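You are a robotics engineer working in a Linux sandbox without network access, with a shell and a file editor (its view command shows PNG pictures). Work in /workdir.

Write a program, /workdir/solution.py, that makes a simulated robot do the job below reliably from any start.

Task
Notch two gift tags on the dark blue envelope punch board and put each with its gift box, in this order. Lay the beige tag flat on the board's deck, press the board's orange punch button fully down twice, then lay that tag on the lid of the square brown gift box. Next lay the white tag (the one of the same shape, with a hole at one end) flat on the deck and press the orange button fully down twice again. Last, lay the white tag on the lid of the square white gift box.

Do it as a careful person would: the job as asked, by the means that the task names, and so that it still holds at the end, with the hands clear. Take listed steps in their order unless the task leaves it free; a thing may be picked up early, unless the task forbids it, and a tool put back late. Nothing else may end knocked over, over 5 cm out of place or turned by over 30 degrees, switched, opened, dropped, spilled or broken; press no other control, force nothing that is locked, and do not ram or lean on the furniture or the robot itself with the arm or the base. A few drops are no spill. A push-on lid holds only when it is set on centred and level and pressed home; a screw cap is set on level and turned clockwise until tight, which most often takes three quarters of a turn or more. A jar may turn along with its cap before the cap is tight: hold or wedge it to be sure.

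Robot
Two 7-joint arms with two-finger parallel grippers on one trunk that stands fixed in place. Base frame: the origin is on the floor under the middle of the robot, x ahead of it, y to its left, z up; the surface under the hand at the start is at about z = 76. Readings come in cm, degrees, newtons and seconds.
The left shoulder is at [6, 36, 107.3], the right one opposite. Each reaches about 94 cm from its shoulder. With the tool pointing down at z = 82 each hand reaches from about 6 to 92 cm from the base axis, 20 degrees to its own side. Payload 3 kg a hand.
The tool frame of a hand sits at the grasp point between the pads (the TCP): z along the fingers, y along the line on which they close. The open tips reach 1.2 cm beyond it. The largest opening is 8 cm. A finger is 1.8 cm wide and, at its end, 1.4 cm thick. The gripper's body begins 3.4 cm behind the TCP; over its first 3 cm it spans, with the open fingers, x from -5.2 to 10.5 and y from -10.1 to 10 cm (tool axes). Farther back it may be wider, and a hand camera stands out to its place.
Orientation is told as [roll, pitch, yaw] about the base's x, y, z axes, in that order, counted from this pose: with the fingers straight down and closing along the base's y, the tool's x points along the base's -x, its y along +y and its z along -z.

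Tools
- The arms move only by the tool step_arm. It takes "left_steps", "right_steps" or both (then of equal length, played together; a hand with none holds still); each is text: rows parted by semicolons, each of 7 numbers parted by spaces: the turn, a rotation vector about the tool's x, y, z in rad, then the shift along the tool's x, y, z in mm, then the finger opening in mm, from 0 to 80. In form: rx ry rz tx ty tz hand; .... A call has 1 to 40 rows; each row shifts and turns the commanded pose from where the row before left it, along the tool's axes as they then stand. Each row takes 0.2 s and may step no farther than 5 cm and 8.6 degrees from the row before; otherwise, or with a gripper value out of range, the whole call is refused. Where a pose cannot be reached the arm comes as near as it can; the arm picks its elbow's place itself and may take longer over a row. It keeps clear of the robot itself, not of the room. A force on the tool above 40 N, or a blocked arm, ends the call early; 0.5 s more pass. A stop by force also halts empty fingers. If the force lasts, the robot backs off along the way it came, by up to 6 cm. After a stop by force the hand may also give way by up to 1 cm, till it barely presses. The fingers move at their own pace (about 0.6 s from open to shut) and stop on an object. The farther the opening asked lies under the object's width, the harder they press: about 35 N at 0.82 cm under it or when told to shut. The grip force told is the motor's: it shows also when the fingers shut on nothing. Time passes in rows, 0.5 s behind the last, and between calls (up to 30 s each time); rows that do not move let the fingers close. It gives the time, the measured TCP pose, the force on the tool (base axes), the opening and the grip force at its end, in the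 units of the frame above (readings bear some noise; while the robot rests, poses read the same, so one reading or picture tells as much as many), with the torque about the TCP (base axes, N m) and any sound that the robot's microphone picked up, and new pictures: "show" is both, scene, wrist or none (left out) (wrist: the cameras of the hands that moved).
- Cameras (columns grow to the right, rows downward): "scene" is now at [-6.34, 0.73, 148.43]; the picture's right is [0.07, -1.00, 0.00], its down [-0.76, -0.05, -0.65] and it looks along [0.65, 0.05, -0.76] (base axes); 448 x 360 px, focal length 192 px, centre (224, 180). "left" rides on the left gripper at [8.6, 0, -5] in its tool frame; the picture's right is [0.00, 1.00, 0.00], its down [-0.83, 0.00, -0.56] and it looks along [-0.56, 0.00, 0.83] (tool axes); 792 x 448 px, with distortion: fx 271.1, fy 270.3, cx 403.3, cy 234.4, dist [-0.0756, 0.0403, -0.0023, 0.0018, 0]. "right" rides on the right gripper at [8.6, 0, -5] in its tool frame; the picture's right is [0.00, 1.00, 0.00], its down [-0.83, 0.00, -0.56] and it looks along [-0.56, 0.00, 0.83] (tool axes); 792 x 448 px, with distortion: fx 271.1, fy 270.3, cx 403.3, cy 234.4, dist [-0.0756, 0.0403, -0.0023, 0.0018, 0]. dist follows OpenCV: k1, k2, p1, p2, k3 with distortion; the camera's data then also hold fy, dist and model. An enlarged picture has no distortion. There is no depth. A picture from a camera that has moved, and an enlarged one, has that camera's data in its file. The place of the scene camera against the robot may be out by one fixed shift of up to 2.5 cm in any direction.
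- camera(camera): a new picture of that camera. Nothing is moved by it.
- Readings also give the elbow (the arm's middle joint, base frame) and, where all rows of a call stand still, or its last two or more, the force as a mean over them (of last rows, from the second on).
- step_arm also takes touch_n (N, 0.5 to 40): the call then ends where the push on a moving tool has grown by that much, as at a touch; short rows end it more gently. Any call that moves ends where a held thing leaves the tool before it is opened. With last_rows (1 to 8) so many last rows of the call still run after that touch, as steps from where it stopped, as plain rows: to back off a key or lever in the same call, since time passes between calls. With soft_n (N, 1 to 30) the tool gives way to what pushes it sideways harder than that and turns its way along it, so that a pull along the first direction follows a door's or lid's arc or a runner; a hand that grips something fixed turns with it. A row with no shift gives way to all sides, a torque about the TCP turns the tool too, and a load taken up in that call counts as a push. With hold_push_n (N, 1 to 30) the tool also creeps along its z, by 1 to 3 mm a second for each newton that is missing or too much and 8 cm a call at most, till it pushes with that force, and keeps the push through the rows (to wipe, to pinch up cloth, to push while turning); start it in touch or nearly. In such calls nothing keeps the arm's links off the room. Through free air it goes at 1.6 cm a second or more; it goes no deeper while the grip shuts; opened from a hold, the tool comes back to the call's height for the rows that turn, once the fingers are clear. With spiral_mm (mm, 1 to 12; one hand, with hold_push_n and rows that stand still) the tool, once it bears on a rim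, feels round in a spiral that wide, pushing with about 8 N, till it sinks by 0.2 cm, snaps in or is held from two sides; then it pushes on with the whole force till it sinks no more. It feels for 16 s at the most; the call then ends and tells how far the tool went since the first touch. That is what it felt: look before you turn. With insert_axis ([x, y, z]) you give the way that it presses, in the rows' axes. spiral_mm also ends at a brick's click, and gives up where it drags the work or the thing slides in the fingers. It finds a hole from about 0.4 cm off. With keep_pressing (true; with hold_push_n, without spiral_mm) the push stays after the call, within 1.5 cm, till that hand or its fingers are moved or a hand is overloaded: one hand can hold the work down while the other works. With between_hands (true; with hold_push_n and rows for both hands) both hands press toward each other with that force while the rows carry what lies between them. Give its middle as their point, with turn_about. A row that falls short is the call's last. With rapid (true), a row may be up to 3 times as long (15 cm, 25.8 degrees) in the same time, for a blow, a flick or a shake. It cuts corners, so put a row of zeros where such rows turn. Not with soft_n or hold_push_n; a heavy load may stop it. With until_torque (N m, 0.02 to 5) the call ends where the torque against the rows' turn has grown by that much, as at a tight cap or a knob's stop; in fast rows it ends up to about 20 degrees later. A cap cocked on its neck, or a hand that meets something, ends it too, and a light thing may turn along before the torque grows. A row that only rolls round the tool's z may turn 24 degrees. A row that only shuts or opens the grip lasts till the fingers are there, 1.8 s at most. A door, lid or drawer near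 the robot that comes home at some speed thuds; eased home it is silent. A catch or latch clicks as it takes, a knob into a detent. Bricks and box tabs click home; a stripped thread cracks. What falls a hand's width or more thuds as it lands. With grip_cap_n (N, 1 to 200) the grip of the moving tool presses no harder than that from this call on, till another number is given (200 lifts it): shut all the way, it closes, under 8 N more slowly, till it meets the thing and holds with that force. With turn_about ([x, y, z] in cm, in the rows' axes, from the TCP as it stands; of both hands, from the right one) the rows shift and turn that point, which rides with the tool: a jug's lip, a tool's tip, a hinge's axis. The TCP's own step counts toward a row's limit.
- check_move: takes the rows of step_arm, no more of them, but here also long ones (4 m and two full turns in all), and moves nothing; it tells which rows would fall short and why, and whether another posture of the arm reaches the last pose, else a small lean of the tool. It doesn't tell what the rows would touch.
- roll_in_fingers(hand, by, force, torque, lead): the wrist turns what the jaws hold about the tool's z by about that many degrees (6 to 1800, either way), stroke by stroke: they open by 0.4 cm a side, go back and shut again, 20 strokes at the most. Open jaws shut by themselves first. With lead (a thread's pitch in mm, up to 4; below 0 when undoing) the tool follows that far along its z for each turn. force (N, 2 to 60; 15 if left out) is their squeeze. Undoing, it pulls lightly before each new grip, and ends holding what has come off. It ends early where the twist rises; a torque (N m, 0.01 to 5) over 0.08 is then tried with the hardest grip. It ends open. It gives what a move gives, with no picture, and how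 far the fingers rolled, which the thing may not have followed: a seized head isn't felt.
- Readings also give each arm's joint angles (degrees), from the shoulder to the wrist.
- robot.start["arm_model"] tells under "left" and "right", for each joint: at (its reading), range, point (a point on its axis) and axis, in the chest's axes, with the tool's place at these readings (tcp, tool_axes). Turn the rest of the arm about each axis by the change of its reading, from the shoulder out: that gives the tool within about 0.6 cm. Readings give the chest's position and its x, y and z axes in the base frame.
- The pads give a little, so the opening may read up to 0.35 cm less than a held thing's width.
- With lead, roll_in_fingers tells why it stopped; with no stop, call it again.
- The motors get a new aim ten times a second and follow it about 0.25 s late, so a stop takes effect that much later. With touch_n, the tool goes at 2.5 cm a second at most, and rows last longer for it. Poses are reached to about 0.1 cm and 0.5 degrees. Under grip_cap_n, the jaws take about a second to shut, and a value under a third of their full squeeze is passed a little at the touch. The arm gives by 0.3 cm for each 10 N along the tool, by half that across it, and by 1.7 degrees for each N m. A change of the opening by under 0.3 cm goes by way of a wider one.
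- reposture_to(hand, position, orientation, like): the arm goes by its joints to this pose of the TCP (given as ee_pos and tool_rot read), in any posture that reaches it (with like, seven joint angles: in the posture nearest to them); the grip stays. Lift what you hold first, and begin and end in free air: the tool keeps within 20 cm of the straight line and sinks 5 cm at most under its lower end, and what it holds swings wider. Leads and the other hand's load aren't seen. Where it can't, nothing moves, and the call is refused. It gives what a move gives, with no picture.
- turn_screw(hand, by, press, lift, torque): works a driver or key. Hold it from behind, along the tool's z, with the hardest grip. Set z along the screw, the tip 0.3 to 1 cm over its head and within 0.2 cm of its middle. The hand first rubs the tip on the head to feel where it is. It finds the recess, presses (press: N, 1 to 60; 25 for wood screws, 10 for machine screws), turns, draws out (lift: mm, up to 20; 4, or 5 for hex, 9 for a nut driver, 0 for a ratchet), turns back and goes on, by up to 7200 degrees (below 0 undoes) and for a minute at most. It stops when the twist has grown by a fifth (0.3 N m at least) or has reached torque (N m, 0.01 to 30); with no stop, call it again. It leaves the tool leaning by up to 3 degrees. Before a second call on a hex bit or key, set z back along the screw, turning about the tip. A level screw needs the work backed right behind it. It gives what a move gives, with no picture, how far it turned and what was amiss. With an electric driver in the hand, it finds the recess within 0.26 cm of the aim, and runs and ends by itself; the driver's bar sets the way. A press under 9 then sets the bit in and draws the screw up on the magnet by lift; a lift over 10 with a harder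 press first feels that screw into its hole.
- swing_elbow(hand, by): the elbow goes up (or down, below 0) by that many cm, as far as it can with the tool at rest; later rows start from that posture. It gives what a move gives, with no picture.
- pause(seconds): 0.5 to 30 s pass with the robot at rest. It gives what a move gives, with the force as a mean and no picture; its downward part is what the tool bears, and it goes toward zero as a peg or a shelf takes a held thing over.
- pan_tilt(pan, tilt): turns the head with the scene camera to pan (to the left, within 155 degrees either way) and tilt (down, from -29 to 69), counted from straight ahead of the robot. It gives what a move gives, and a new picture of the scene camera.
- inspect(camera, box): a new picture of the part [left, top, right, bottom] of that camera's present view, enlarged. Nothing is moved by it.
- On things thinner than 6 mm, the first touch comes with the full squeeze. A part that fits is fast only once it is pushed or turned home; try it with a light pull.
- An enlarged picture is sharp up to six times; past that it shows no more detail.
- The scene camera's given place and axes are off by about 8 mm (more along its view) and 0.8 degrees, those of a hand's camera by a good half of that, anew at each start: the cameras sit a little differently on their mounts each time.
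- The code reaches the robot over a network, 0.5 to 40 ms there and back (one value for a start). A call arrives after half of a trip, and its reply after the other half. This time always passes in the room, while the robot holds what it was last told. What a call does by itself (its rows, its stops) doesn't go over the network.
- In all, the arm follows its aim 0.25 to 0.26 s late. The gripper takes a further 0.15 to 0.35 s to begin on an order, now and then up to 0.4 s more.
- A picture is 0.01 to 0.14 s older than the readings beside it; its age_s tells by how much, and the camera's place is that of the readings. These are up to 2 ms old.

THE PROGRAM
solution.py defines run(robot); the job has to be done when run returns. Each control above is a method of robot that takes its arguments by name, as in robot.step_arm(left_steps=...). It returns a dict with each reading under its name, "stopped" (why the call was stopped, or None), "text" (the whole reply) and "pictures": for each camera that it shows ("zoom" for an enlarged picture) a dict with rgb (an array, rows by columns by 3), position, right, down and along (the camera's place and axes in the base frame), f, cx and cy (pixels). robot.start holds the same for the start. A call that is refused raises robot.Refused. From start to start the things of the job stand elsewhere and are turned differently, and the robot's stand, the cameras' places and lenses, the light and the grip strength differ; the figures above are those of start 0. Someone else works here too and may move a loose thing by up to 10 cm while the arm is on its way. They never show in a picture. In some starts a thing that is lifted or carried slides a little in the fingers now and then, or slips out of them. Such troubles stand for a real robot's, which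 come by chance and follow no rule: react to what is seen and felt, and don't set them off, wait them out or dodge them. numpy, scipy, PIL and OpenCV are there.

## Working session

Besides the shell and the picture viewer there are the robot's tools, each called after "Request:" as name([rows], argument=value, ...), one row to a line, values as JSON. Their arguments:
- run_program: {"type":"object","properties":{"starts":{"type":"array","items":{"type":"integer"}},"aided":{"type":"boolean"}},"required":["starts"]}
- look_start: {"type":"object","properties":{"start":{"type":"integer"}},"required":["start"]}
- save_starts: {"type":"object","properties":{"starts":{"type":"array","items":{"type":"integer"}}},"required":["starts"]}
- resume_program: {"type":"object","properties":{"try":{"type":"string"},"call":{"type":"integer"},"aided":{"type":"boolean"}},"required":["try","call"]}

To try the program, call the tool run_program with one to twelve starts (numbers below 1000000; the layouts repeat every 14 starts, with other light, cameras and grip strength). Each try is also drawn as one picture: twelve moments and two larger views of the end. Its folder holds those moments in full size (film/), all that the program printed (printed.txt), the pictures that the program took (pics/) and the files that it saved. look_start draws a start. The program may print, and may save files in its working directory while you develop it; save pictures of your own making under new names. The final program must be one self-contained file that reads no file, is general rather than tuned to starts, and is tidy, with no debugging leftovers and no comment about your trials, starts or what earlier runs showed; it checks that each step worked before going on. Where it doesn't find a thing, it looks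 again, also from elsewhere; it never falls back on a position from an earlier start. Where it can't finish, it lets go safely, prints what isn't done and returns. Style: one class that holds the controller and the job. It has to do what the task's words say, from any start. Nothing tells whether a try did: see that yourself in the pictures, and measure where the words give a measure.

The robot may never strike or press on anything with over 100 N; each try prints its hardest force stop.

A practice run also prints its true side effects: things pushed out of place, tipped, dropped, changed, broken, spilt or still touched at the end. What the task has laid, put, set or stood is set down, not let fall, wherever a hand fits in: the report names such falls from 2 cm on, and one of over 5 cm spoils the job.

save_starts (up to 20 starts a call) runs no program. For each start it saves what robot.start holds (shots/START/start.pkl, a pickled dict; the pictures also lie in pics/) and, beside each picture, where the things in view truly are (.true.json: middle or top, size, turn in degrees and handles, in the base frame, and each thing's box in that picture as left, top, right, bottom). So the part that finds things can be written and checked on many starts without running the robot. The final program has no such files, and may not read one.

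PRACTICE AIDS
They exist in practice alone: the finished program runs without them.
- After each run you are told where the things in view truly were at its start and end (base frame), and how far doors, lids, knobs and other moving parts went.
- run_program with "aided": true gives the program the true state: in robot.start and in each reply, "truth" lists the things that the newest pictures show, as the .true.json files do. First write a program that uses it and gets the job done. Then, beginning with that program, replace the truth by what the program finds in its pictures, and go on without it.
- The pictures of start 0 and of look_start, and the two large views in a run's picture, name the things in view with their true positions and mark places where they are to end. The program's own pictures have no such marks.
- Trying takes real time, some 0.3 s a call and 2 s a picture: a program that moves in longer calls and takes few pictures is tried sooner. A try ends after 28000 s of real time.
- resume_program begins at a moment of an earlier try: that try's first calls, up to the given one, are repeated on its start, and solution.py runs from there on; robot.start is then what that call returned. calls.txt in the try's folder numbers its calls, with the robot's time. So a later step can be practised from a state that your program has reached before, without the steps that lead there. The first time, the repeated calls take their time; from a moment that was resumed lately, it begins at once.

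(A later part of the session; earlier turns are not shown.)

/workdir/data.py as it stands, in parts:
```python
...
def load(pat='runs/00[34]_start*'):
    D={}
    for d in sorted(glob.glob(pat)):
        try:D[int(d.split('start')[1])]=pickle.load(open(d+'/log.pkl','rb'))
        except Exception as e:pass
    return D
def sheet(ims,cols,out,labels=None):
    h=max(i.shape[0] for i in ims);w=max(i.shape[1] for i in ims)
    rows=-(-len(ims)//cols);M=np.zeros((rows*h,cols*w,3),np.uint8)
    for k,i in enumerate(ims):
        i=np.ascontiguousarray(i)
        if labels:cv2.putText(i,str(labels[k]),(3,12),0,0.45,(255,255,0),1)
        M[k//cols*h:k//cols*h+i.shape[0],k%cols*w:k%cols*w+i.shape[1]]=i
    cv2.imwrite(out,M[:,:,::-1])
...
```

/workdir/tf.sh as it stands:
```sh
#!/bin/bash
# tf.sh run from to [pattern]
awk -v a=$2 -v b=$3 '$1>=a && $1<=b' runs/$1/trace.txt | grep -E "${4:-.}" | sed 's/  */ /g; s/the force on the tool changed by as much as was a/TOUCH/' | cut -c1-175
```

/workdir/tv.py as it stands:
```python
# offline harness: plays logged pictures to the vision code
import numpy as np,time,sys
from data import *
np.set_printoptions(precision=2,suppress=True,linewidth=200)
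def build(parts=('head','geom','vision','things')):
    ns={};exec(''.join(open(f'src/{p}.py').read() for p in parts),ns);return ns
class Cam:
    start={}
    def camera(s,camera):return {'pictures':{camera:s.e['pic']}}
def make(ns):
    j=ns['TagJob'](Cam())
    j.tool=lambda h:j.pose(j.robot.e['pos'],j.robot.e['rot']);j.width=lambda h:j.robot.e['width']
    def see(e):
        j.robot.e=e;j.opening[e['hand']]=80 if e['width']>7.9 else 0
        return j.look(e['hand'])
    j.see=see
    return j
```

Request:
run_program(starts=[100,101,102,103,104,105,106,107,108,109,110,111], aided=true)

```text
start 100: the program ran to its end; ended at 419 s after 192 calls; force stops 0; side effects: none; picture: runs/017_start100/film.png
truly, at the start (base frame, cm): chipboard tag middle [56.5, 12.5, 76.1], turned 67.0 degrees; punch board deck top [79.0, 5.3, 77.2], turned -90.0 degrees; brown gift box lid top [60.0, -9.0, 79.7], turned -90.0 degrees; chipboard tag middle [56.8, 22.5, 76.1], turned 173.0 degrees; white gift box lid top [60.0, -22.0, 79.7], turned -90.0 degrees; gift box lid middle [60.0, -22.0, 78.9], turned -90.0 degrees; gift box middle [60.0, -22.0, 77.7], turned -90.0 degrees; gift box lid middle [60.0, -9.0, 78.9], turned -90.0 degrees; gift box middle [60.0, -9.0, 77.7], turned -90.0 degrees; circle punch lever middle [74.7, -27.6, 80.2], turned to -0.0 degrees (shut 0.0, open 7.0); circle punch middle [75.3, -27.5, 77.5], turned -86.0 degrees; card square middle [75.4, 38.5, 76.3]; heart punch lever middle [75.4, -38.5, 80.3], turned to -0.0 degrees (shut 0.0, open 7.0); card square middle [55.0, 60.0, 76.0]; heart punch middle [75.8, -38.5, 77.5], turned -95.0 degrees; craft mat middle [83.1, 36.5, 76.1], turned -86.0 degrees
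truly, at the end (base frame, cm): chipboard tag middle [59.8, -9.1, 79.8], turned 0.0 degrees; punch board deck top [78.9, 5.3, 77.2], turned -90.0 degrees; orange punch button middle [87.4, 3.3, 79.1], slid to -0.0 (shut 0.0, open 0.8); brown gift box lid top [60.0, -9.0, 79.7], turned -90.0 degrees; chipboard tag middle [60.0, -22.1, 79.8], turned 0.0 degrees; white gift box lid top [60.0, -22.1, 79.7], turned -90.0 degrees; gift box lid middle [60.0, -22.1, 78.9], turned -90.0 degrees; gift box middle [60.0, -22.0, 77.7], turned -90.0 degrees; card square middle [55.0, 60.0, 76.0]; gift box lid middle [60.0, -9.0, 78.9], turned -90.0 degrees; heart punch lever middle [75.4, -38.5, 80.3], turned to -0.0 degrees (shut 0.0, open 7.0); circle punch lever middle [74.7, -27.6, 80.2], turned to -0.0 degrees (shut 0.0, open 7.0)
truly, parts that move: circle punch lever turns from 0 (shut) to 7 (open) degrees: -0 at the start, -0 to -0 on the way, -0 at the end; heart punch lever turns from 0 (shut) to 7 (open) degrees: -0 at the start, -0 to -0 on the way, -0 at the end; orange punch button slides from 0 (shut) to 8 (open) mm: -0 at the start, -0 to 8 on the way, -0 at the end; flower embosser lever turns from 0 (shut) to 7 (open) degrees: -0 at the start, -0 to -0 on the way, -0 at the end; green ink pad lid turns from 0 (shut) to 180 (open) degrees: -0 at the start, -0 to -0 on the way, -0 at the end
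Both tags are notched and lie on their boxes.
t 418.5 looks 40 ['61  the held thing left the tool; t', '61 no-set_down', '166  the held thing left the tool; t', '166 no-sight_lid', '181 slide_free', '231  the held thing left the tool; t', '231 no-sight_lid', '369  the held thing left the tool; t', '369 no-set_down']
cal [(9, 0.07), (9, 0.05)]

start 101: the program ran to its end; ended at 290 s after 135 calls; force stops 0; side effects: none; picture: runs/017_start101/film.png
truly, at the start (base frame, cm): chipboard tag middle [52.0, 12.7, 76.1], turned 75.0 degrees; punch board deck top [79.0, 0.3, 77.2], turned -90.0 degrees; orange punch button middle [87.5, -1.7, 79.1], slid to -0.0 (shut 0.0, open 0.8); brown gift box lid top [60.0, -14.0, 79.7], turned -90.0 degrees; chipboard tag middle [61.3, 23.6, 76.1], turned -5.0 degrees; white gift box lid top [60.0, -27.0, 79.7], turned -90.0 degrees; gift box lid middle [60.0, -14.0, 78.9], turned -90.0 degrees; gift box lid middle [60.0, -27.0, 78.9], turned -90.0 degrees; gift box middle [60.0, -14.0, 77.7], turned -90.0 degrees; gift box middle [60.0, -27.0, 77.7], turned -90.0 degrees; card square middle [75.4, 33.6, 76.3]; craft mat middle [83.1, 31.5, 76.1], turned -86.0 degrees; circle punch lever middle [74.7, -32.6, 80.2], turned to -0.0 degrees (shut 0.0, open 7.0); card square middle [55.0, 55.0, 76.0]; circle punch middle [75.4, -32.5, 77.5], turned -86.0 degrees; card square middle [89.4, 35.1, 76.3]
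truly, at the end (base frame, cm): chipboard tag middle [60.1, -14.1, 79.8], turned -1.0 degrees; punch board deck top [78.9, 0.3, 77.2], turned -90.0 degrees; brown gift box lid top [60.0, -14.0, 79.7], turned -90.0 degrees; chipboard tag middle [60.0, -27.2, 79.8], turned 179.0 degrees; white gift box lid top [60.0, -27.0, 79.7], turned -90.0 degrees; gift box lid middle [60.0, -27.0, 78.9], turned -90.0 degrees; gift box middle [60.0, -27.0, 77.7], turned -90.0 degrees; card square middle [55.0, 55.0, 76.0]; gift box lid middle [60.0, -14.0, 78.9], turned -90.0 degrees; gift box middle [60.0, -14.0, 77.7], turned -90.0 degrees; circle punch lever middle [74.7, -32.6, 80.2], turned to -0.0 degrees (shut 0.0, open 7.0); heart punch lever middle [75.4, -43.4, 80.3], turned to -0.0 degrees (shut 0.0, open 7.0)
truly, parts that move: orange punch button slides from 0 (shut) to 8 (open) mm: -0 at the start, -0 to 8 on the way, -0 at the end; circle punch lever turns from 0 (shut) to 7 (open) degrees: -0 at the start, -0 to -0 on the way, -0 at the end; heart punch lever turns from 0 (shut) to 7 (open) degrees: -0 at the start, -0 to -0 on the way, -0 at the end; flower embosser lever turns from 0 (shut) to 7 (open) degrees: -0 at the start, -0 to -0 on the way, -0 at the end; kitchen scale tare button slides from 0 (shut) to 2 (open) mm: -0 at the start, -0 to -0 on the way, -0 at the end
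Both tags are notched and lie on their boxes.
t 289.9 looks 29 []
cal [(5, 0.12), (9, 0.05)]

start 102: the program ran to its end; ended at 346 s after 164 calls; force stops 1, the hardest at 40 N; side effects: none; picture: runs/017_start102/film.png
truly, at the start (base frame, cm): chipboard tag middle [40.4, 7.8, 76.1], turned 140.0 degrees; punch board deck top [69.0, 0.3, 77.2], turned -90.0 degrees; orange punch button middle [77.5, -1.7, 79.1], slid to -0.0 (shut 0.0, open 0.8); brown gift box lid top [50.0, -14.0, 79.7], turned -90.0 degrees; chipboard tag middle [53.2, 12.6, 76.1], turned -97.0 degrees; white gift box lid top [50.0, -27.0, 79.7], turned -90.0 degrees; gift box lid middle [50.0, -27.0, 78.9], turned -90.0 degrees; circle punch lever middle [64.7, -32.6, 80.2], turned to -0.0 degrees (shut 0.0, open 7.0); gift box middle [50.0, -27.0, 77.7], turned -90.0 degrees; gift box lid middle [50.0, -14.0, 78.9], turned -90.0 degrees; circle punch middle [65.4, -32.5, 77.5], turned -86.0 degrees; card square middle [65.4, 33.6, 76.3]; heart punch lever middle [65.4, -43.4, 80.3], turned to -0.0 degrees (shut 0.0, open 7.0); gift box middle [50.0, -14.0, 77.7], turned -90.0 degrees; craft mat middle [73.1, 31.5, 76.1], turned -86.0 degrees; heart punch middle [65.9, -43.5, 77.5], turned -95.0 degrees
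truly, at the end (base frame, cm): chipboard tag middle [50.0, -14.0, 79.8], turned 1.0 degrees; punch board deck top [69.0, 0.3, 77.2], turned -90.0 degrees; orange punch button middle [77.4, -1.7, 79.1], slid to -0.0 (shut 0.0, open 0.8); brown gift box lid top [50.0, -14.0, 79.7], turned -90.0 degrees; chipboard tag middle [49.7, -27.1, 79.8], turned -180.0 degrees; white gift box lid top [50.0, -27.0, 79.7], turned -90.0 degrees; gift box lid middle [50.0, -27.0, 78.9], turned -90.0 degrees; gift box middle [50.0, -27.0, 77.7], turned -90.0 degrees; card square middle [45.0, 55.0, 76.0]; circle punch lever middle [64.7, -32.6, 80.2], turned to -0.0 degrees (shut 0.0, open 7.0); gift box lid middle [50.0, -14.0, 78.9], turned -90.0 degrees; heart punch lever middle [65.4, -43.4, 80.3], turned to -0.0 degrees (shut 0.0, open 7.0); gift box middle [50.0, -14.0, 77.7], turned -90.0 degrees; circle punch middle [65.4, -32.5, 77.5], turned -86.0 degrees; heart punch middle [65.9, -43.5, 77.5], turned -95.0 degrees; card square middle [65.4, 33.6, 76.3]
truly, parts that move: orange punch button slides from 0 (shut) to 8 (open) mm: -0 at the start, -0 to 8 on the way, -0 at the end; circle punch lever turns from 0 (shut) to 7 (open) degrees: -0 at the start, -0 to -0 on the way, -0 at the end; heart punch lever turns from 0 (shut) to 7 (open) degrees: -0 at the start, -0 to -0 on the way, -0 at the end; kitchen scale tare button slides from 0 (shut) to 2 (open) mm: -0 at the start, -0 to -0 on the way, -0 at the end; flower embosser lever turns from 0 (shut) to 7 (open) degrees: -0 at the start, -0 to -0 on the way, -0 at the end
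Both tags are notched and lie on their boxes.
t 345.6 looks 35 ['56  the force on the tool passed it', '128 no-pick_up', '137 slide_free', '299  the held thing left the tool; t', '299 no-sight_lid']
cal [(5, 0.06), (9, 0.08)]

start 103: the program ran to its end; ended at 376 s after 149 calls; force stops 0; side effects: none; picture: runs/017_start103/film.png
truly, at the start (base frame, cm): chipboard tag middle [51.2, -1.4, 76.1], turned -79.0 degrees; punch board deck top [74.0, 0.3, 77.2], turned -90.0 degrees; orange punch button middle [82.5, -1.7, 79.1], slid to -0.0 (shut 0.0, open 0.8); brown gift box lid top [55.0, -14.0, 79.7], turned -90.0 degrees; chipboard tag middle [60.2, 7.2, 76.1], turned 112.0 degrees; white gift box lid top [55.0, -27.0, 79.7], turned -90.0 degrees; gift box lid middle [55.0, -27.0, 78.9], turned -90.0 degrees; circle punch lever middle [69.7, -32.6, 80.2], turned to -0.0 degrees (shut 0.0, open 7.0); gift box middle [55.0, -27.0, 77.7], turned -90.0 degrees; gift box lid middle [55.0, -14.0, 78.9], turned -90.0 degrees; circle punch middle [70.3, -32.5, 77.5], turned -86.0 degrees; heart punch lever middle [70.4, -43.5, 80.3], turned to -0.0 degrees (shut 0.0, open 7.0); gift box middle [55.0, -14.0, 77.7], turned -90.0 degrees; card square middle [70.4, 33.5, 76.3]; envelope punch board middle [76.6, -1.8, 77.5], turned -90.0 degrees; grid paper pad middle [79.9, -1.5, 76.2], turned -86.0 degrees
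truly, at the end (base frame, cm): chipboard tag middle [55.1, -14.0, 79.8], turned 179.0 degrees; punch board deck top [73.9, 0.3, 77.2], turned -90.0 degrees; orange punch button middle [82.4, -1.7, 79.1], slid to -0.0 (shut 0.0, open 0.8); brown gift box lid top [55.0, -14.0, 79.7], turned -90.0 degrees; chipboard tag middle [53.2, -27.7, 79.8], turned -1.0 degrees; white gift box lid top [55.0, -27.0, 79.7], turned -90.0 degrees; gift box lid middle [55.0, -27.0, 78.9], turned -90.0 degrees; gift box middle [55.0, -27.0, 77.7], turned -90.0 degrees; card square middle [50.0, 55.0, 76.0]; gift box lid middle [55.0, -14.0, 78.9], turned -90.0 degrees; gift box middle [55.0, -14.0, 77.7], turned -90.0 degrees; circle punch lever middle [69.7, -32.6, 80.2], turned to -0.0 degrees (shut 0.0, open 7.0); heart punch lever middle [70.4, -43.5, 80.3], turned to -0.0 degrees (shut 0.0, open 7.0); circle punch middle [70.3, -32.5, 77.5], turned -86.0 degrees; card square middle [70.4, 33.5, 76.3]; heart punch middle [70.8, -43.5, 77.5], turned -95.0 degrees
truly, parts that move: orange punch button slides from 0 (shut) to 8 (open) mm: -0 at the start, -0 to 8 on the way, -0 at the end; circle punch lever turns from 0 (shut) to 7 (open) degrees: -0 at the start, -0 to -0 on the way, -0 at the end; heart punch lever turns from 0 (shut) to 7 (open) degrees: -0 at the start, -0 to -0 on the way, -0 at the end; kitchen scale tare button slides from 0 (shut) to 2 (open) mm: -0 at the start, -0 to -0 on the way, -0 at the end; flower embosser lever turns from 0 (shut) to 7 (open) degrees: -0 at the start, -0 to -0 on the way, -0 at the end; green ink pad lid turns from 0 (shut) to 180 (open) degrees: -0 at the start, -0 to -0 on the way, -0 at the end
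Stopped: the white tag was not found. Not done: lay the white tag on the white box; check the beige tag once more.
t 375.9 looks 35 ['257  the held thing left the tool; t', '257 no-sight_lid', '260 no-find']
cal [(8, 0.07), (9, 0.05)]

start 104: the program ran to its end; ended at 338 s after 167 calls; force stops 0; side effects: none; picture: runs/017_start104/film.png
truly, at the start (base frame, cm): chipboard tag middle [48.3, 0.1, 76.1], turned 98.0 degrees; punch board deck top [74.0, 0.3, 77.2], turned -90.0 degrees; orange punch button middle [82.5, -1.7, 79.1], slid to -0.0 (shut 0.0, open 0.8); brown gift box lid top [55.0, -14.0, 79.7], turned -90.0 degrees; chipboard tag middle [52.2, 19.5, 76.1], turned 119.0 degrees; white gift box lid top [55.0, -27.0, 79.7], turned -90.0 degrees; gift box lid middle [55.0, -14.0, 78.9], turned -90.0 degrees; gift box lid middle [55.0, -27.0, 78.9], turned -90.0 degrees; gift box middle [55.0, -14.0, 77.7], turned -90.0 degrees; gift box middle [55.0, -27.0, 77.7], turned -90.0 degrees; circle punch lever middle [69.7, -32.6, 80.2], turned to -0.0 degrees (shut 0.0, open 7.0); circle punch middle [70.4, -32.5, 77.5], turned -86.0 degrees; card square middle [70.4, 33.6, 76.3]; heart punch lever middle [70.4, -43.4, 80.3], turned to -0.0 degrees (shut 0.0, open 7.0); scoring tool middle [79.7, -17.9, 76.7], turned 13.0 degrees; craft mat middle [78.1, 31.5, 76.1], turned -86.0 degrees
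truly, at the end (base frame, cm): chipboard tag middle [55.0, -14.1, 79.8], turned 0.0 degrees; punch board deck top [74.0, 0.3, 77.2], turned -90.0 degrees; orange punch button middle [82.4, -1.7, 79.1], slid to -0.0 (shut 0.0, open 0.8); brown gift box lid top [55.0, -14.0, 79.7], turned -90.0 degrees; chipboard tag middle [55.0, -27.2, 79.8], turned 0.0 degrees; white gift box lid top [55.0, -27.0, 79.7], turned -90.0 degrees; gift box lid middle [55.0, -27.0, 78.9], turned -90.0 degrees; gift box middle [55.0, -27.0, 77.7], turned -90.0 degrees; card square middle [50.0, 55.0, 76.0]; gift box lid middle [55.0, -14.0, 78.9], turned -90.0 degrees; gift box middle [55.0, -14.0, 77.7], turned -90.0 degrees; circle punch lever middle [69.7, -32.6, 80.2], turned to -0.0 degrees (shut 0.0, open 7.0); heart punch lever middle [70.4, -43.4, 80.3], turned to -0.0 degrees (shut 0.0, open 7.0); circle punch middle [70.4, -32.5, 77.5], turned -86.0 degrees; card square middle [70.4, 33.6, 76.3]; heart punch middle [70.9, -43.5, 77.5], turned -95.0 degrees
truly, parts that move: orange punch button slides from 0 (shut) to 8 (open) mm: -0 at the start, -0 to 8 on the way, -0 at the end; circle punch lever turns from 0 (shut) to 7 (open) degrees: -0 at the start, -0 to -0 on the way, -0 at the end; heart punch lever turns from 0 (shut) to 7 (open) degrees: -0 at the start, -0 to -0 on the way, -0 at the end; kitchen scale tare button slides from 0 (shut) to 2 (open) mm: -0 at the start, -0 to -0 on the way, -0 at the end; flower embosser lever turns from 0 (shut) to 7 (open) degrees: -0 at the start, -0 to -0 on the way, -0 at the end
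Both tags are notched and lie on their boxes.
t 338.4 looks 36 ['134  the held thing left the tool; t', '134 no-sight_lid', '154  the held thing left the tool; t', '154 no-sight_lid', '289  the held thing left the tool; t', '289 no-sight_lid']
cal [(4, 0.12), (9, 0.08)]

start 105: the program ran to its end; ended at 318 s after 164 calls; force stops 0; side effects: none; picture: runs/017_start105/film.png
truly, at the start (base frame, cm): chipboard tag middle [47.0, -3.1, 76.1], turned 54.0 degrees; punch board deck top [69.0, 0.3, 77.2], turned -90.0 degrees; orange punch button middle [77.5, -1.7, 79.1], slid to -0.0 (shut 0.0, open 0.8); brown gift box lid top [50.0, -14.0, 79.7], turned -90.0 degrees; chipboard tag middle [49.5, 10.6, 76.1], turned -106.0 degrees; white gift box lid top [50.0, -27.0, 79.7], turned -90.0 degrees; gift box lid middle [50.0, -27.0, 78.9], turned -90.0 degrees; gift box lid middle [50.0, -14.0, 78.9], turned -90.0 degrees; gift box middle [50.0, -27.0, 77.7], turned -90.0 degrees; card square middle [65.4, 33.6, 76.3]; gift box middle [50.0, -14.0, 77.7], turned -90.0 degrees; circle punch lever middle [64.7, -32.6, 80.2], turned to -0.0 degrees (shut 0.0, open 7.0); craft mat middle [73.1, 31.5, 76.1], turned -86.0 degrees; circle punch middle [65.3, -32.5, 77.5], turned -86.0 degrees; envelope punch board middle [71.6, -1.8, 77.5], turned -90.0 degrees; heart punch lever middle [65.4, -43.5, 80.3], turned to -0.0 degrees (shut 0.0, open 7.0)
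truly, at the end (base frame, cm): chipboard tag middle [49.9, -14.1, 79.8], turned 0.0 degrees; punch board deck top [68.9, 0.3, 77.2], turned -90.0 degrees; orange punch button middle [77.3, -1.8, 79.1], slid to -0.0 (shut 0.0, open 0.8); brown gift box lid top [50.0, -14.0, 79.7], turned -90.0 degrees; chipboard tag middle [50.0, -27.1, 79.8], turned 180.0 degrees; white gift box lid top [50.0, -27.0, 79.7], turned -90.0 degrees; gift box lid middle [50.0, -27.0, 78.9], turned -90.0 degrees; gift box middle [50.0, -27.0, 77.7], turned -90.0 degrees; card square middle [45.0, 55.0, 76.0]; circle punch lever middle [64.7, -32.6, 80.2], turned to -0.0 degrees (shut 0.0, open 7.0); gift box lid middle [50.0, -14.0, 78.9], turned -90.0 degrees; heart punch lever middle [65.4, -43.5, 80.3], turned to -0.0 degrees (shut 0.0, open 7.0); gift box middle [50.0, -14.0, 77.7], turned -90.0 degrees; circle punch middle [65.3, -32.5, 77.5], turned -86.0 degrees; card square middle [65.4, 33.6, 76.3]; heart punch middle [65.8, -43.5, 77.5], turned -95.0 degrees
truly, parts that move: orange punch button slides from 0 (shut) to 8 (open) mm: -0 at the start, -0 to 8 on the way, -0 at the end; circle punch lever turns from 0 (shut) to 7 (open) degrees: -0 at the start, -0 to -0 on the way, -0 at the end; heart punch lever turns from 0 (shut) to 7 (open) degrees: -0 at the start, -0 to -0 on the way, -0 at the end; kitchen scale tare button slides from 0 (shut) to 2 (open) mm: -0 at the start, -0 to -0 on the way, -0 at the end; flower embosser lever turns from 0 (shut) to 7 (open) degrees: -0 at the start, -0 to -0 on the way, -0 at the end
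Both tags are notched and lie on their boxes.
t 318.1 looks 37 ['46 no-pick_up', '143  the held thing left the tool; t', '143 no-sight_lid', '271  the held thing left the tool; t', '271 no-sight_lid']
cal [(4, 0.1), (9, 0.05)]

start 106: the program ran to its end; ended at 332 s after 151 calls; force stops 0; side effects: none; picture: runs/017_start106/film.png
truly, at the start (base frame, cm): chipboard tag middle [46.1, 2.4, 76.1], turned -17.0 degrees; punch board deck top [74.0, 0.3, 77.2], turned -90.0 degrees; orange punch button middle [82.5, -1.7, 79.1], slid to -0.0 (shut 0.0, open 0.8); brown gift box lid top [55.0, -14.0, 79.7], turned -90.0 degrees; chipboard tag middle [57.3, 8.8, 76.1], turned 10.0 degrees; white gift box lid top [55.0, -27.0, 79.7], turned -90.0 degrees; gift box lid middle [55.0, -27.0, 78.9], turned -90.0 degrees; gift box middle [55.0, -27.0, 77.7], turned -90.0 degrees; gift box lid middle [55.0, -14.0, 78.9], turned -90.0 degrees; circle punch lever middle [69.7, -32.6, 80.2], turned to -0.0 degrees (shut 0.0, open 7.0); gift box middle [55.0, -14.0, 77.7], turned -90.0 degrees; circle punch middle [70.3, -32.5, 77.5], turned -86.0 degrees; card square middle [70.4, 33.5, 76.3]; heart punch lever middle [70.4, -43.5, 80.3], turned to -0.0 degrees (shut 0.0, open 7.0); craft mat middle [78.1, 31.5, 76.1], turned -86.0 degrees; heart punch middle [70.8, -43.5, 77.5], turned -95.0 degrees
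truly, at the end (base frame, cm): chipboard tag middle [54.7, -13.9, 79.8], turned 179.0 degrees; punch board deck top [74.0, 0.3, 77.2], turned -90.0 degrees; orange punch button middle [82.4, -1.7, 79.1], slid to -0.0 (shut 0.0, open 0.8); brown gift box lid top [55.0, -14.0, 79.7], turned -90.0 degrees; chipboard tag middle [54.8, -26.9, 79.8], turned 180.0 degrees; white gift box lid top [55.0, -27.0, 79.7], turned -90.0 degrees; gift box lid middle [55.0, -27.0, 78.9], turned -90.0 degrees; gift box middle [55.0, -27.0, 77.7], turned -90.0 degrees; card square middle [50.0, 55.0, 76.0]; gift box lid middle [55.0, -14.0, 78.9], turned -90.0 degrees; gift box middle [55.0, -14.0, 77.7], turned -90.0 degrees; circle punch lever middle [69.7, -32.6, 80.2], turned to -0.0 degrees (shut 0.0, open 7.0); heart punch lever middle [70.4, -43.5, 80.3], turned to -0.0 degrees (shut 0.0, open 7.0); card square middle [70.4, 33.5, 76.3]; circle punch middle [70.3, -32.5, 77.5], turned -86.0 degrees; heart punch middle [70.8, -43.5, 77.5], turned -95.0 degrees
truly, parts that move: orange punch button slides from 0 (shut) to 8 (open) mm: -0 at the start, -0 to 8 on the way, -0 at the end; circle punch lever turns from 0 (shut) to 7 (open) degrees: -0 at the start, -0 to -0 on the way, -0 at the end; heart punch lever turns from 0 (shut) to 7 (open) degrees: -0 at the start, -0 to -0 on the way, -0 at the end; kitchen scale tare button slides from 0 (shut) to 2 (open) mm: -0 at the start, -0 to -0 on the way, -0 at the end; flower embosser lever turns from 0 (shut) to 7 (open) degrees: -0 at the start, -0 to -0 on the way, -0 at the end
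Both tags are notched and lie on their boxes.
t 332.1 looks 33 ['136 no-pick_up', '143 slide_free']
cal [(5, 0.07), (9, 0.11)]

start 107: the program ran to its end; ended at 284 s after 134 calls; force stops 0; side effects: none; picture: runs/017_start107/film.png
truly, at the start (base frame, cm): chipboard tag middle [45.4, -7.3, 76.1], turned 87.0 degrees; punch board deck top [74.0, 0.3, 77.2], turned -90.0 degrees; orange punch button middle [82.5, -1.7, 79.1], slid to -0.0 (shut 0.0, open 0.8); brown gift box lid top [55.0, -14.0, 79.7], turned -90.0 degrees; chipboard tag middle [53.0, 12.6, 76.1], turned 42.0 degrees; white gift box lid top [55.0, -27.0, 79.7], turned -90.0 degrees; gift box lid middle [55.0, -27.0, 78.9], turned -90.0 degrees; gift box middle [55.0, -27.0, 77.7], turned -90.0 degrees; gift box lid middle [55.0, -14.0, 78.9], turned -90.0 degrees; gift box middle [55.0, -14.0, 77.7], turned -90.0 degrees; circle punch lever middle [69.7, -32.6, 80.2], turned to -0.0 degrees (shut 0.0, open 7.0); circle punch middle [70.4, -32.5, 77.5], turned -86.0 degrees; heart punch lever middle [70.4, -43.4, 80.3], turned to -0.0 degrees (shut 0.0, open 7.0); envelope punch board middle [76.6, -1.8, 77.5], turned -90.0 degrees; heart punch middle [70.9, -43.5, 77.5], turned -95.0 degrees; card square middle [70.4, 33.6, 76.3]
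truly, at the end (base frame, cm): chipboard tag middle [55.0, -14.2, 79.8], turned 0.0 degrees; punch board deck top [73.9, 0.3, 77.2], turned -90.0 degrees; orange punch button middle [82.4, -1.7, 79.1], slid to -0.0 (shut 0.0, open 0.8); brown gift box lid top [55.0, -14.0, 79.7], turned -90.0 degrees; chipboard tag middle [54.9, -27.1, 79.8], turned -180.0 degrees; white gift box lid top [55.0, -27.0, 79.7], turned -90.0 degrees; gift box lid middle [55.0, -27.0, 78.9], turned -90.0 degrees; gift box middle [55.0, -27.0, 77.7], turned -90.0 degrees; card square middle [50.0, 55.0, 76.0]; gift box lid middle [55.0, -14.0, 78.9], turned -90.0 degrees; gift box middle [55.0, -14.0, 77.7], turned -90.0 degrees; circle punch lever middle [69.7, -32.6, 80.2], turned to -0.0 degrees (shut 0.0, open 7.0); heart punch lever middle [70.4, -43.4, 80.3], turned to -0.0 degrees (shut 0.0, open 7.0); circle punch middle [70.4, -32.5, 77.5], turned -86.0 degrees; card square middle [70.4, 33.6, 76.3]; heart punch middle [70.9, -43.5, 77.5], turned -95.0 degrees
truly, parts that move: orange punch button slides from 0 (shut) to 8 (open) mm: -0 at the start, -0 to 8 on the way, -0 at the end; circle punch lever turns from 0 (shut) to 7 (open) degrees: -0 at the start, -0 to -0 on the way, -0 at the end; heart punch lever turns from 0 (shut) to 7 (open) degrees: -0 at the start, -0 to -0 on the way, -0 at the end; kitchen scale tare button slides from 0 (shut) to 2 (open) mm: -0 at the start, -0 to -0 on the way, -0 at the end; green ink pad lid turns from 0 (shut) to 180 (open) degrees: -0 at the start, -0 to -0 on the way, -0 at the end; flower embosser lever turns from 0 (shut) to 7 (open) degrees: -0 at the start, -0 to -0 on the way, -0 at the end
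Both tags are notched and lie on their boxes.
t 284.1 looks 29 []
cal [(4, 0.05), (9, 0.05)]

start 108: the program ran to its end; ended at 292 s after 135 calls; force stops 0; side effects: none; picture: runs/017_start108/film.png
truly, at the start (base frame, cm): chipboard tag middle [65.7, 2.6, 76.1], turned -77.0 degrees; punch board deck top [79.0, 0.3, 77.2], turned -90.0 degrees; orange punch button middle [87.5, -1.7, 79.1], slid to -0.0 (shut 0.0, open 0.8); brown gift box lid top [60.0, -14.0, 79.7], turned -90.0 degrees; chipboard tag middle [51.9, 4.7, 76.1], turned -111.0 degrees; white gift box lid top [60.0, -27.0, 79.7], turned -90.0 degrees; gift box lid middle [60.0, -27.0, 78.9], turned -90.0 degrees; gift box lid middle [60.0, -14.0, 78.9], turned -90.0 degrees; gift box middle [60.0, -27.0, 77.7], turned -90.0 degrees; gift box middle [60.0, -14.0, 77.7], turned -90.0 degrees; circle punch lever middle [74.7, -32.6, 80.2], turned to -0.0 degrees (shut 0.0, open 7.0); circle punch middle [75.3, -32.5, 77.5], turned -86.0 degrees; heart punch lever middle [75.4, -43.5, 80.3], turned to -0.0 degrees (shut 0.0, open 7.0); card square middle [75.4, 33.5, 76.3]; scoring tool middle [84.7, -18.0, 76.7], turned 13.0 degrees; heart punch middle [75.8, -43.5, 77.5], turned -95.0 degrees
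truly, at the end (base frame, cm): chipboard tag middle [60.0, -13.9, 79.8], turned 180.0 degrees; punch board deck top [78.9, 0.3, 77.2], turned -90.0 degrees; brown gift box lid top [60.0, -14.0, 79.7], turned -90.0 degrees; chipboard tag middle [59.8, -26.9, 79.8], turned 180.0 degrees; white gift box lid top [60.0, -27.0, 79.7], turned -90.0 degrees; gift box lid middle [60.0, -27.0, 78.9], turned -90.0 degrees; gift box middle [60.0, -27.0, 77.7], turned -90.0 degrees; card square middle [55.0, 55.0, 76.0]; gift box lid middle [60.0, -14.0, 78.9], turned -90.0 degrees; gift box middle [60.0, -14.0, 77.7], turned -90.0 degrees; circle punch lever middle [74.7, -32.6, 80.2], turned to -0.0 degrees (shut 0.0, open 7.0); heart punch lever middle [75.4, -43.5, 80.3], turned to -0.0 degrees (shut 0.0, open 7.0)
truly, parts that move: orange punch button slides from 0 (shut) to 8 (open) mm: -0 at the start, -0 to 8 on the way, -0 at the end; circle punch lever turns from 0 (shut) to 7 (open) degrees: -0 at the start, -0 to -0 on the way, -0 at the end; heart punch lever turns from 0 (shut) to 7 (open) degrees: -0 at the start, -0 to -0 on the way, -0 at the end; flower embosser lever turns from 0 (shut) to 7 (open) degrees: -0 at the start, -0 to -0 on the way, -0 at the end
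Both tags are notched and lie on their boxes.
t 292.4 looks 29 []
cal [(5, 0.09), (9, 0.05)]

start 109: the program ran to its end; ended at 435 s after 179 calls; force stops 0; side effects: none; picture: runs/017_start109/film.png
truly, at the start (base frame, cm): chipboard tag middle [54.6, 1.9, 76.1], turned -73.0 degrees; punch board deck top [79.0, 0.3, 77.2], turned -90.0 degrees; orange punch button middle [87.5, -1.7, 79.1], slid to -0.0 (shut 0.0, open 0.8); brown gift box lid top [60.0, -14.0, 79.7], turned -90.0 degrees; chipboard tag middle [46.1, 9.6, 76.1], turned 112.0 degrees; white gift box lid top [60.0, -27.0, 79.7], turned -90.0 degrees; gift box lid middle [60.0, -27.0, 78.9], turned -90.0 degrees; gift box lid middle [60.0, -14.0, 78.9], turned -90.0 degrees; gift box middle [60.0, -27.0, 77.7], turned -90.0 degrees; gift box middle [60.0, -14.0, 77.7], turned -90.0 degrees; circle punch lever middle [74.7, -32.6, 80.2], turned to -0.0 degrees (shut 0.0, open 7.0); circle punch middle [75.4, -32.5, 77.5], turned -86.0 degrees; heart punch lever middle [75.4, -43.4, 80.3], turned to -0.0 degrees (shut 0.0, open 7.0); card square middle [75.4, 33.6, 76.3]; heart punch middle [75.9, -43.5, 77.5], turned -95.0 degrees; scoring tool middle [84.7, -17.9, 76.7], turned 13.0 degrees
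truly, at the end (base frame, cm): chipboard tag middle [60.0, -13.9, 79.8], turned 180.0 degrees; punch board deck top [79.0, 0.3, 77.2], turned -90.0 degrees; orange punch button middle [87.4, -1.7, 79.1], slid to -0.0 (shut 0.0, open 0.8); brown gift box lid top [60.0, -13.9, 79.7], turned -90.0 degrees; chipboard tag middle [59.7, -27.0, 79.8], turned 0.0 degrees; white gift box lid top [60.0, -27.0, 79.7], turned -90.0 degrees; gift box lid middle [60.0, -27.0, 78.9], turned -90.0 degrees; gift box middle [60.0, -27.0, 77.7], turned -90.0 degrees; card square middle [55.0, 55.0, 76.0]; gift box lid middle [60.0, -13.9, 78.9], turned -90.0 degrees; gift box middle [60.0, -13.9, 77.7], turned -90.0 degrees; circle punch lever middle [74.7, -32.6, 80.2], turned to -0.0 degrees (shut 0.0, open 7.0); heart punch lever middle [75.4, -43.4, 80.3], turned to -0.0 degrees (shut 0.0, open 7.0)
truly, parts that move: orange punch button slides from 0 (shut) to 8 (open) mm: -0 at the start, -0 to 8 on the way, -0 at the end; circle punch lever turns from 0 (shut) to 7 (open) degrees: -0 at the start, -0 to -0 on the way, -0 at the end; heart punch lever turns from 0 (shut) to 7 (open) degrees: -0 at the start, -0 to -0 on the way, -0 at the end; flower embosser lever turns from 0 (shut) to 7 (open) degrees: -0 at the start, -0 to -0 on the way, -0 at the end
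Stopped: the white tag was not found. Not done: lay the white tag on the white box; check the beige tag once more.
t 435.0 looks 40 ['264  the held thing left the tool; t', '264 no-sight_lid', '284  the held thing left the tool; t', '284 no-sight_lid', '314 no-find']
cal [(9, 0.07), (9, 0.06)]

start 110: the program ran to its end; ended at 279 s after 133 calls; force stops 0; side effects: none; picture: runs/017_start110/film.png
truly, at the start (base frame, cm): chipboard tag middle [53.2, 6.1, 76.1], turned 38.0 degrees; punch board deck top [69.0, 0.3, 77.2], turned -90.0 degrees; orange punch button middle [77.5, -1.7, 79.1], slid to -0.0 (shut 0.0, open 0.8); brown gift box lid top [50.0, -14.0, 79.7], turned -90.0 degrees; chipboard tag middle [41.0, 8.4, 76.1], turned 103.0 degrees; white gift box lid top [50.0, -27.0, 79.7], turned -90.0 degrees; gift box lid middle [50.0, -27.0, 78.9], turned -90.0 degrees; gift box lid middle [50.0, -14.0, 78.9], turned -90.0 degrees; circle punch lever middle [64.7, -32.6, 80.2], turned to -0.0 degrees (shut 0.0, open 7.0); gift box middle [50.0, -27.0, 77.7], turned -90.0 degrees; gift box middle [50.0, -14.0, 77.7], turned -90.0 degrees; circle punch middle [65.3, -32.5, 77.5], turned -86.0 degrees; card square middle [65.4, 33.6, 76.3]; heart punch lever middle [65.4, -43.5, 80.3], turned to -0.0 degrees (shut 0.0, open 7.0); scoring tool middle [74.7, -18.0, 76.7], turned 13.0 degrees; craft mat middle [73.1, 31.5, 76.1], turned -86.0 degrees
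truly, at the end (base frame, cm): chipboard tag middle [49.9, -14.0, 79.8], turned -180.0 degrees; punch board deck top [69.0, 0.3, 77.2], turned -90.0 degrees; orange punch button middle [77.4, -1.7, 79.1], slid to -0.0 (shut 0.0, open 0.8); brown gift box lid top [50.0, -14.0, 79.7], turned -90.0 degrees; chipboard tag middle [50.0, -27.1, 79.8], turned 0.0 degrees; white gift box lid top [50.0, -27.0, 79.7], turned -90.0 degrees; gift box lid middle [50.0, -27.0, 78.9], turned -90.0 degrees; gift box middle [50.0, -27.0, 77.7], turned -90.0 degrees; card square middle [45.0, 55.0, 76.0]; circle punch lever middle [64.7, -32.6, 80.2], turned to -0.0 degrees (shut 0.0, open 7.0); gift box lid middle [50.0, -14.0, 78.9], turned -90.0 degrees; heart punch lever middle [65.4, -43.5, 80.3], turned to -0.0 degrees (shut 0.0, open 7.0); gift box middle [50.0, -14.0, 77.7], turned -90.0 degrees; card square middle [65.4, 33.6, 76.3]; circle punch middle [65.3, -32.5, 77.5], turned -86.0 degrees; heart punch middle [65.8, -43.5, 77.5], turned -95.0 degrees
truly, parts that move: orange punch button slides from 0 (shut) to 8 (open) mm: -0 at the start, -0 to 8 on the way, -0 at the end; circle punch lever turns from 0 (shut) to 7 (open) degrees: -0 at the start, -0 to -0 on the way, -0 at the end; heart punch lever turns from 0 (shut) to 7 (open) degrees: -0 at the start, -0 to -0 on the way, -0 at the end; kitchen scale tare button slides from 0 (shut) to 2 (open) mm: -0 at the start, -0 to -0 on the way, -0 at the end; green ink pad lid turns from 0 (shut) to 180 (open) degrees: -0 at the start, -0 to -0 on the way, -0 at the end; flower embosser lever turns from 0 (shut) to 7 (open) degrees: -0 at the start, -0 to -0 on the way, -0 at the end
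Both tags are notched and lie on their boxes.
t 278.8 looks 29 []
cal [(5, 0.11), (9, 0.05)]

start 111: the program ran to its end; ended at 411 s after 182 calls; force stops 1, the hardest at 40 N; side effects: none; picture: runs/017_start111/film.png
truly, at the start (base frame, cm): chipboard tag middle [45.4, -4.4, 76.1], turned -115.0 degrees; punch board deck top [74.0, 5.3, 77.2], turned -90.0 degrees; orange punch button middle [82.5, 3.3, 79.1], slid to -0.0 (shut 0.0, open 0.8); brown gift box lid top [55.0, -9.0, 79.7], turned -90.0 degrees; chipboard tag middle [44.0, 18.2, 76.1], turned -90.0 degrees; white gift box lid top [55.0, -22.0, 79.7], turned -90.0 degrees; gift box lid middle [55.0, -22.0, 78.9], turned -90.0 degrees; gift box middle [55.0, -22.0, 77.7], turned -90.0 degrees; gift box lid middle [55.0, -9.0, 78.9], turned -90.0 degrees; gift box middle [55.0, -9.0, 77.7], turned -90.0 degrees; circle punch lever middle [69.7, -27.6, 80.2], turned to -0.0 degrees (shut 0.0, open 7.0); circle punch middle [70.3, -27.5, 77.5], turned -86.0 degrees; heart punch lever middle [70.4, -38.5, 80.3], turned to -0.0 degrees (shut 0.0, open 7.0); heart punch middle [70.8, -38.5, 77.5], turned -95.0 degrees; scoring tool middle [79.7, -13.0, 76.7], turned 13.0 degrees; envelope punch board middle [76.6, 3.2, 77.5], turned -90.0 degrees
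truly, at the end (base frame, cm): chipboard tag middle [55.0, -9.0, 79.8], turned -180.0 degrees; punch board deck top [74.0, 5.3, 77.2], turned -90.0 degrees; orange punch button middle [82.4, 3.4, 79.1], slid to -0.0 (shut 0.0, open 0.8); brown gift box lid top [55.0, -9.1, 79.7], turned -90.0 degrees; chipboard tag middle [54.9, -22.1, 79.8], turned -180.0 degrees; white gift box lid top [55.0, -22.0, 79.7], turned -90.0 degrees; gift box lid middle [55.0, -22.0, 78.9], turned -90.0 degrees; gift box middle [55.0, -22.0, 77.7], turned -90.0 degrees; card square middle [50.0, 60.0, 76.0]; heart punch lever middle [70.4, -38.5, 80.3], turned to -0.0 degrees (shut 0.0, open 7.0); circle punch lever middle [69.7, -27.6, 80.2], turned to -0.0 degrees (shut 0.0, open 7.0); gift box lid middle [55.0, -9.1, 78.9], turned -90.0 degrees; flower embosser lever middle [71.3, -50.1, 80.8], turned to -0.0 degrees (shut 0.0, open 7.0); card square middle [70.4, 38.5, 76.3]; gift box middle [55.0, -9.1, 77.7], turned -90.0 degrees; heart punch middle [70.8, -38.5, 77.5], turned -95.0 degrees
truly, parts that move: orange punch button slides from 0 (shut) to 8 (open) mm: -0 at the start, -0 to 8 on the way, -0 at the end; circle punch lever turns from 0 (shut) to 7 (open) degrees: -0 at the start, -0 to -0 on the way, -0 at the end; heart punch lever turns from 0 (shut) to 7 (open) degrees: -0 at the start, -0 to -0 on the way, -0 at the end; flower embosser lever turns from 0 (shut) to 7 (open) degrees: -0 at the start, -0 to -0 on the way, -0 at the end; green ink pad lid turns from 0 (shut) to 180 (open) degrees: -0 at the start, -0 to -0 on the way, -0 at the end
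Both tags are notched and lie on their boxes.
t 410.7 looks 37 ['48 slide_free', '95  the held thing left the tool; t', '95 no-set_down', '118  the force on the tool passed it', '120 no-pick_up', '122 slide_free', '281  the held thing left the tool; t', '281 no-set_down']
cal [(9, 0.08), (9, 0.06)]
```

```bash
cd /workdir && python3 margins.py 017_start{100,101,102,103,104,105,106,107,108,109,110,111} | cut -c1-150; ./tf.sh 017_start102 44 66 "^.{7} +\. |LOOK" | cut -c1-165; echo; ./tf.sh 017_start111 95 125 "^.{7} +\. |LOOK|=> (find|grasp)" | cut -c1-165
```

```text
017_start100 brown b 0.95/0.2 white b 0.96/0.2 punch b 0.82/0.2 beige t 0.81/0.3 under 0.78/0.4 white t 0.59/0.3 []
017_start101 brown b 0.95/0.1 white b 0.93/0.2 punch b 0.78/0.5 beige t 0.94/0.2 under 0.76/0.2 white t 0.59/0.2 []
017_start102 brown b 0.96/0.2 white b 0.93/0.3 punch b 0.82/0.2 beige t 0.95/0.2 under 0.75/0.4 white t 0.61/0.2 []
017_start103 brown b 0.96/0.0 white b 0.94/0.2 punch b 0.83/0.2 beige t 0.97/0.2 under 0.63/0.3 white t 0.96/0.1 [('white t', 26, 14)]
017_start104 brown b 0.95/0.1 white b 0.93/0.1 punch b 0.72/0.3 beige t 0.94/0.1 under 0.73/0.4 white t 0.60/0.2 []
017_start105 brown b 0.92/0.2 white b 0.92/0.2 punch b 0.80/0.3 beige t 0.95/0.2 under 0.73/0.4 white t 0.57/0.2 []
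017_start106 brown b 0.93/0.2 white b 0.95/0.2 punch b 0.81/0.1 beige t 0.96/0.2 under 0.75/0.5 white t 0.62/0.1 []
017_start107 brown b 0.95/0.2 white b 0.93/0.2 punch b 0.73/0.3 beige t 0.94/0.3 under 0.74/0.3 white t 0.60/0.3 []
017_start108 brown b 0.94/0.0 white b 0.92/0.2 punch b 0.72/0.3 beige t 0.96/0.1 under 0.76/0.4 white t 0.61/0.1 []
017_start109 brown b 0.93/0.2 white b 0.94/0.3 punch b 0.83/0.2 beige t 0.95/0.3 under 0.70/0.5 white t 0.97/0.2 [('white t', 31, 14)]
017_start110 brown b 0.90/0.1 white b 0.91/0.2 punch b 0.82/0.1 beige t 0.95/0.2 under 0.74/0.5 white t 0.55/0.2 []
017_start111 brown b 0.95/0.1 white b 0.95/0.2 punch b 0.60/0.5 beige t 0.96/0.2 under 0.68/0.4 white t 0.60/0.3 []
 48.3 . l 1 [40.32, 7.89, 89.16] [0.0, -0.1, -40.0] F [-0.4, 0.1, -0.9] w 6.62 [ 4 148 0 30 0] 
 49.3 . l 2 [40.22, 7.91, 81.85] [0.0, 0.0, -39.9] F [0.1, -0.4, 0.5] w 6.62 [ 3 148 -2 19 1] 
 49.3 LOOK 11 [([40.4, 7.8, 76.1], 140.0, 0), ([53.2, 12.6, 76.1], -97.0, 0)]
 50.2 . l 1 [40.38, 7.74, 81.74] [0.0, 0.0, -40.4] F [0.2, 0.9, -0.4] w 6.62 [ 4 148 -2 19 1] 
 56.2 . l 37 [40.55, 7.61, 77.24] [0.0, 0.0, -40.4] F [-0.1, 0.8, -0.2] w 6.62 [ 1 146 -2 13 0] {'touch_n': 3} the force on the tool passed its limit at 40 N (t 
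 57.9 . l 1 [40.55, 7.61, 77.24] [0.0, 0.0, -40.5] F [0.5, -0.6, 0.5] w 5.27 [ 1 146 -2 13 0] 
 60.0 . l 4 [40.49, 7.62, 81.71] [0.0, 0.1, -40.5] F [0.5, -0.2, 0.4] w 5.27 [ 2 147 -1 19 0] 
 62.8 . l 11 [68.28, -0.93, 81.88] [0.2, -0.1, -89.1] F [0.4, -1.0, 1.4] w 5.27 [ 10 82 -10 49 -53] 

 96.4 . r 5 [47.89, 3.35, 87.99] [0.0, 0.0, 75.8] F [0.2, -0.3, -0.9] w 0.0 [ 16 122 -9 38 -26] 
 99.3 . r 12 [37.79, -37.99, 104.01] [0.2, -0.3, -0.3] F [0.9, 0.4, -0.8] w 7.99 [ -2 161 -1 60 -2] 
 102.9 . l 14 [44.4, 3.44, 91.16] [0.0, 0.1, -104.2] F [0.3, 0.1, -0.8] w 8.01 [ -9 136 2 37 -65] 
 102.9 LOOK 13 [([45.1, 3.7, 76.1], -106.0, 0), ([44.0, 18.2, 76.1], -90.0, 0)]
 102.9 => find [<[45.15 3.77 76.21] y-105 t1 sup0.98 see1.00 eye0.57>]
 102.9 => grasp_place [45.15 3.77 77.23]
 109.0 . l 1 [44.99, 3.87, 89.34] [0.0, 0.1, -105.5] F [-0.2, -0.5, 1.2] w 6.61 [ -9 136 2 34 -68] 
 109.9 . l 2 [45.07, 3.82, 81.73] [0.0, 0.1, -105.5] F [-0.2, 0.7, 0.1] w 6.61 [ -9 136 7 24 -71] 
 109.9 LOOK 14 [([45.1, 3.7, 76.1], -106.0, 0), ([44.0, 18.2, 76.1], -90.0, 0)]
 110.8 . l 1 [45.16, 3.63, 81.74] [0.0, 0.1, -105.5] F [0.3, 0.3, -0.4] w 6.61 [ -9 135 7 24 -71] 
 116.9 . l 37 [45.22, 3.63, 77.22] [0.0, 0.1, -105.5] F [0.0, -0.1, -0.2] w 6.61 [ -6 134 8 19 -72] {'touch_n': 3} TOUCH 
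 117.8 . l 1 [45.23, 3.68, 77.36] [0.1, -0.4, -105.4] F [-1.6, -0.1, 3.4] w 2.6 [ -6 134 9 19 -73] the force on the tool passed its limit at 40 N (t 
 118.5 . l 1 [45.23, 3.67, 77.34] [0.3, -0.3, -105.4] F [-0.7, -0.4, 3.2] w 6.57 [ -6 134 9 19 -72] 
 120.5 . l 7 [45.32, 3.64, 88.01] [0.2, -0.4, -105.4] F [-0.2, -1.1, 0.6] w 6.57 [ -8 136 4 32 -69] 
 121.8 . l 1 [45.0, 3.67, 90.19] [0.0, 0.1, -105.4] F [0.5, 0.3, 0.9] w 7.98 [ -8 136 2 36 -67] 
 121.8 LOOK 15 [([47.2, 3.1, 76.1], -106.0, 0), ([44.0, 18.2, 76.1], -90.0, 0)]
 121.8 => find [<[47.21 3.16 76.15] y-105 t0 sup0.98 see1.00 eye0.52>]
 121.8 => grasp_place [47.21 3.16 77.23]
```

```bash
cd /workdir && python3 - <<'EOF'
from tv import *
import re
ims=[];lab=[]
for run,t in (('017_start103',260),('017_start109',314)):
    L=pickle.load(open(f'runs/{run}/log.pkl','rb'));i=int(np.argmin([abs(e['t']-t) for e in L]));print(i)
    ims.append(cv2.resize(L[i]['pic']['rgb'][::-1,::-1][110:334,200:596].copy(),None,fx=2,fy=2,interpolation=cv2.INTER_CUBIC));lab.append(f'{run} {i}')
sheet(ims,2,'v/a.png',lab)
EOF
```

```text
26
31
```

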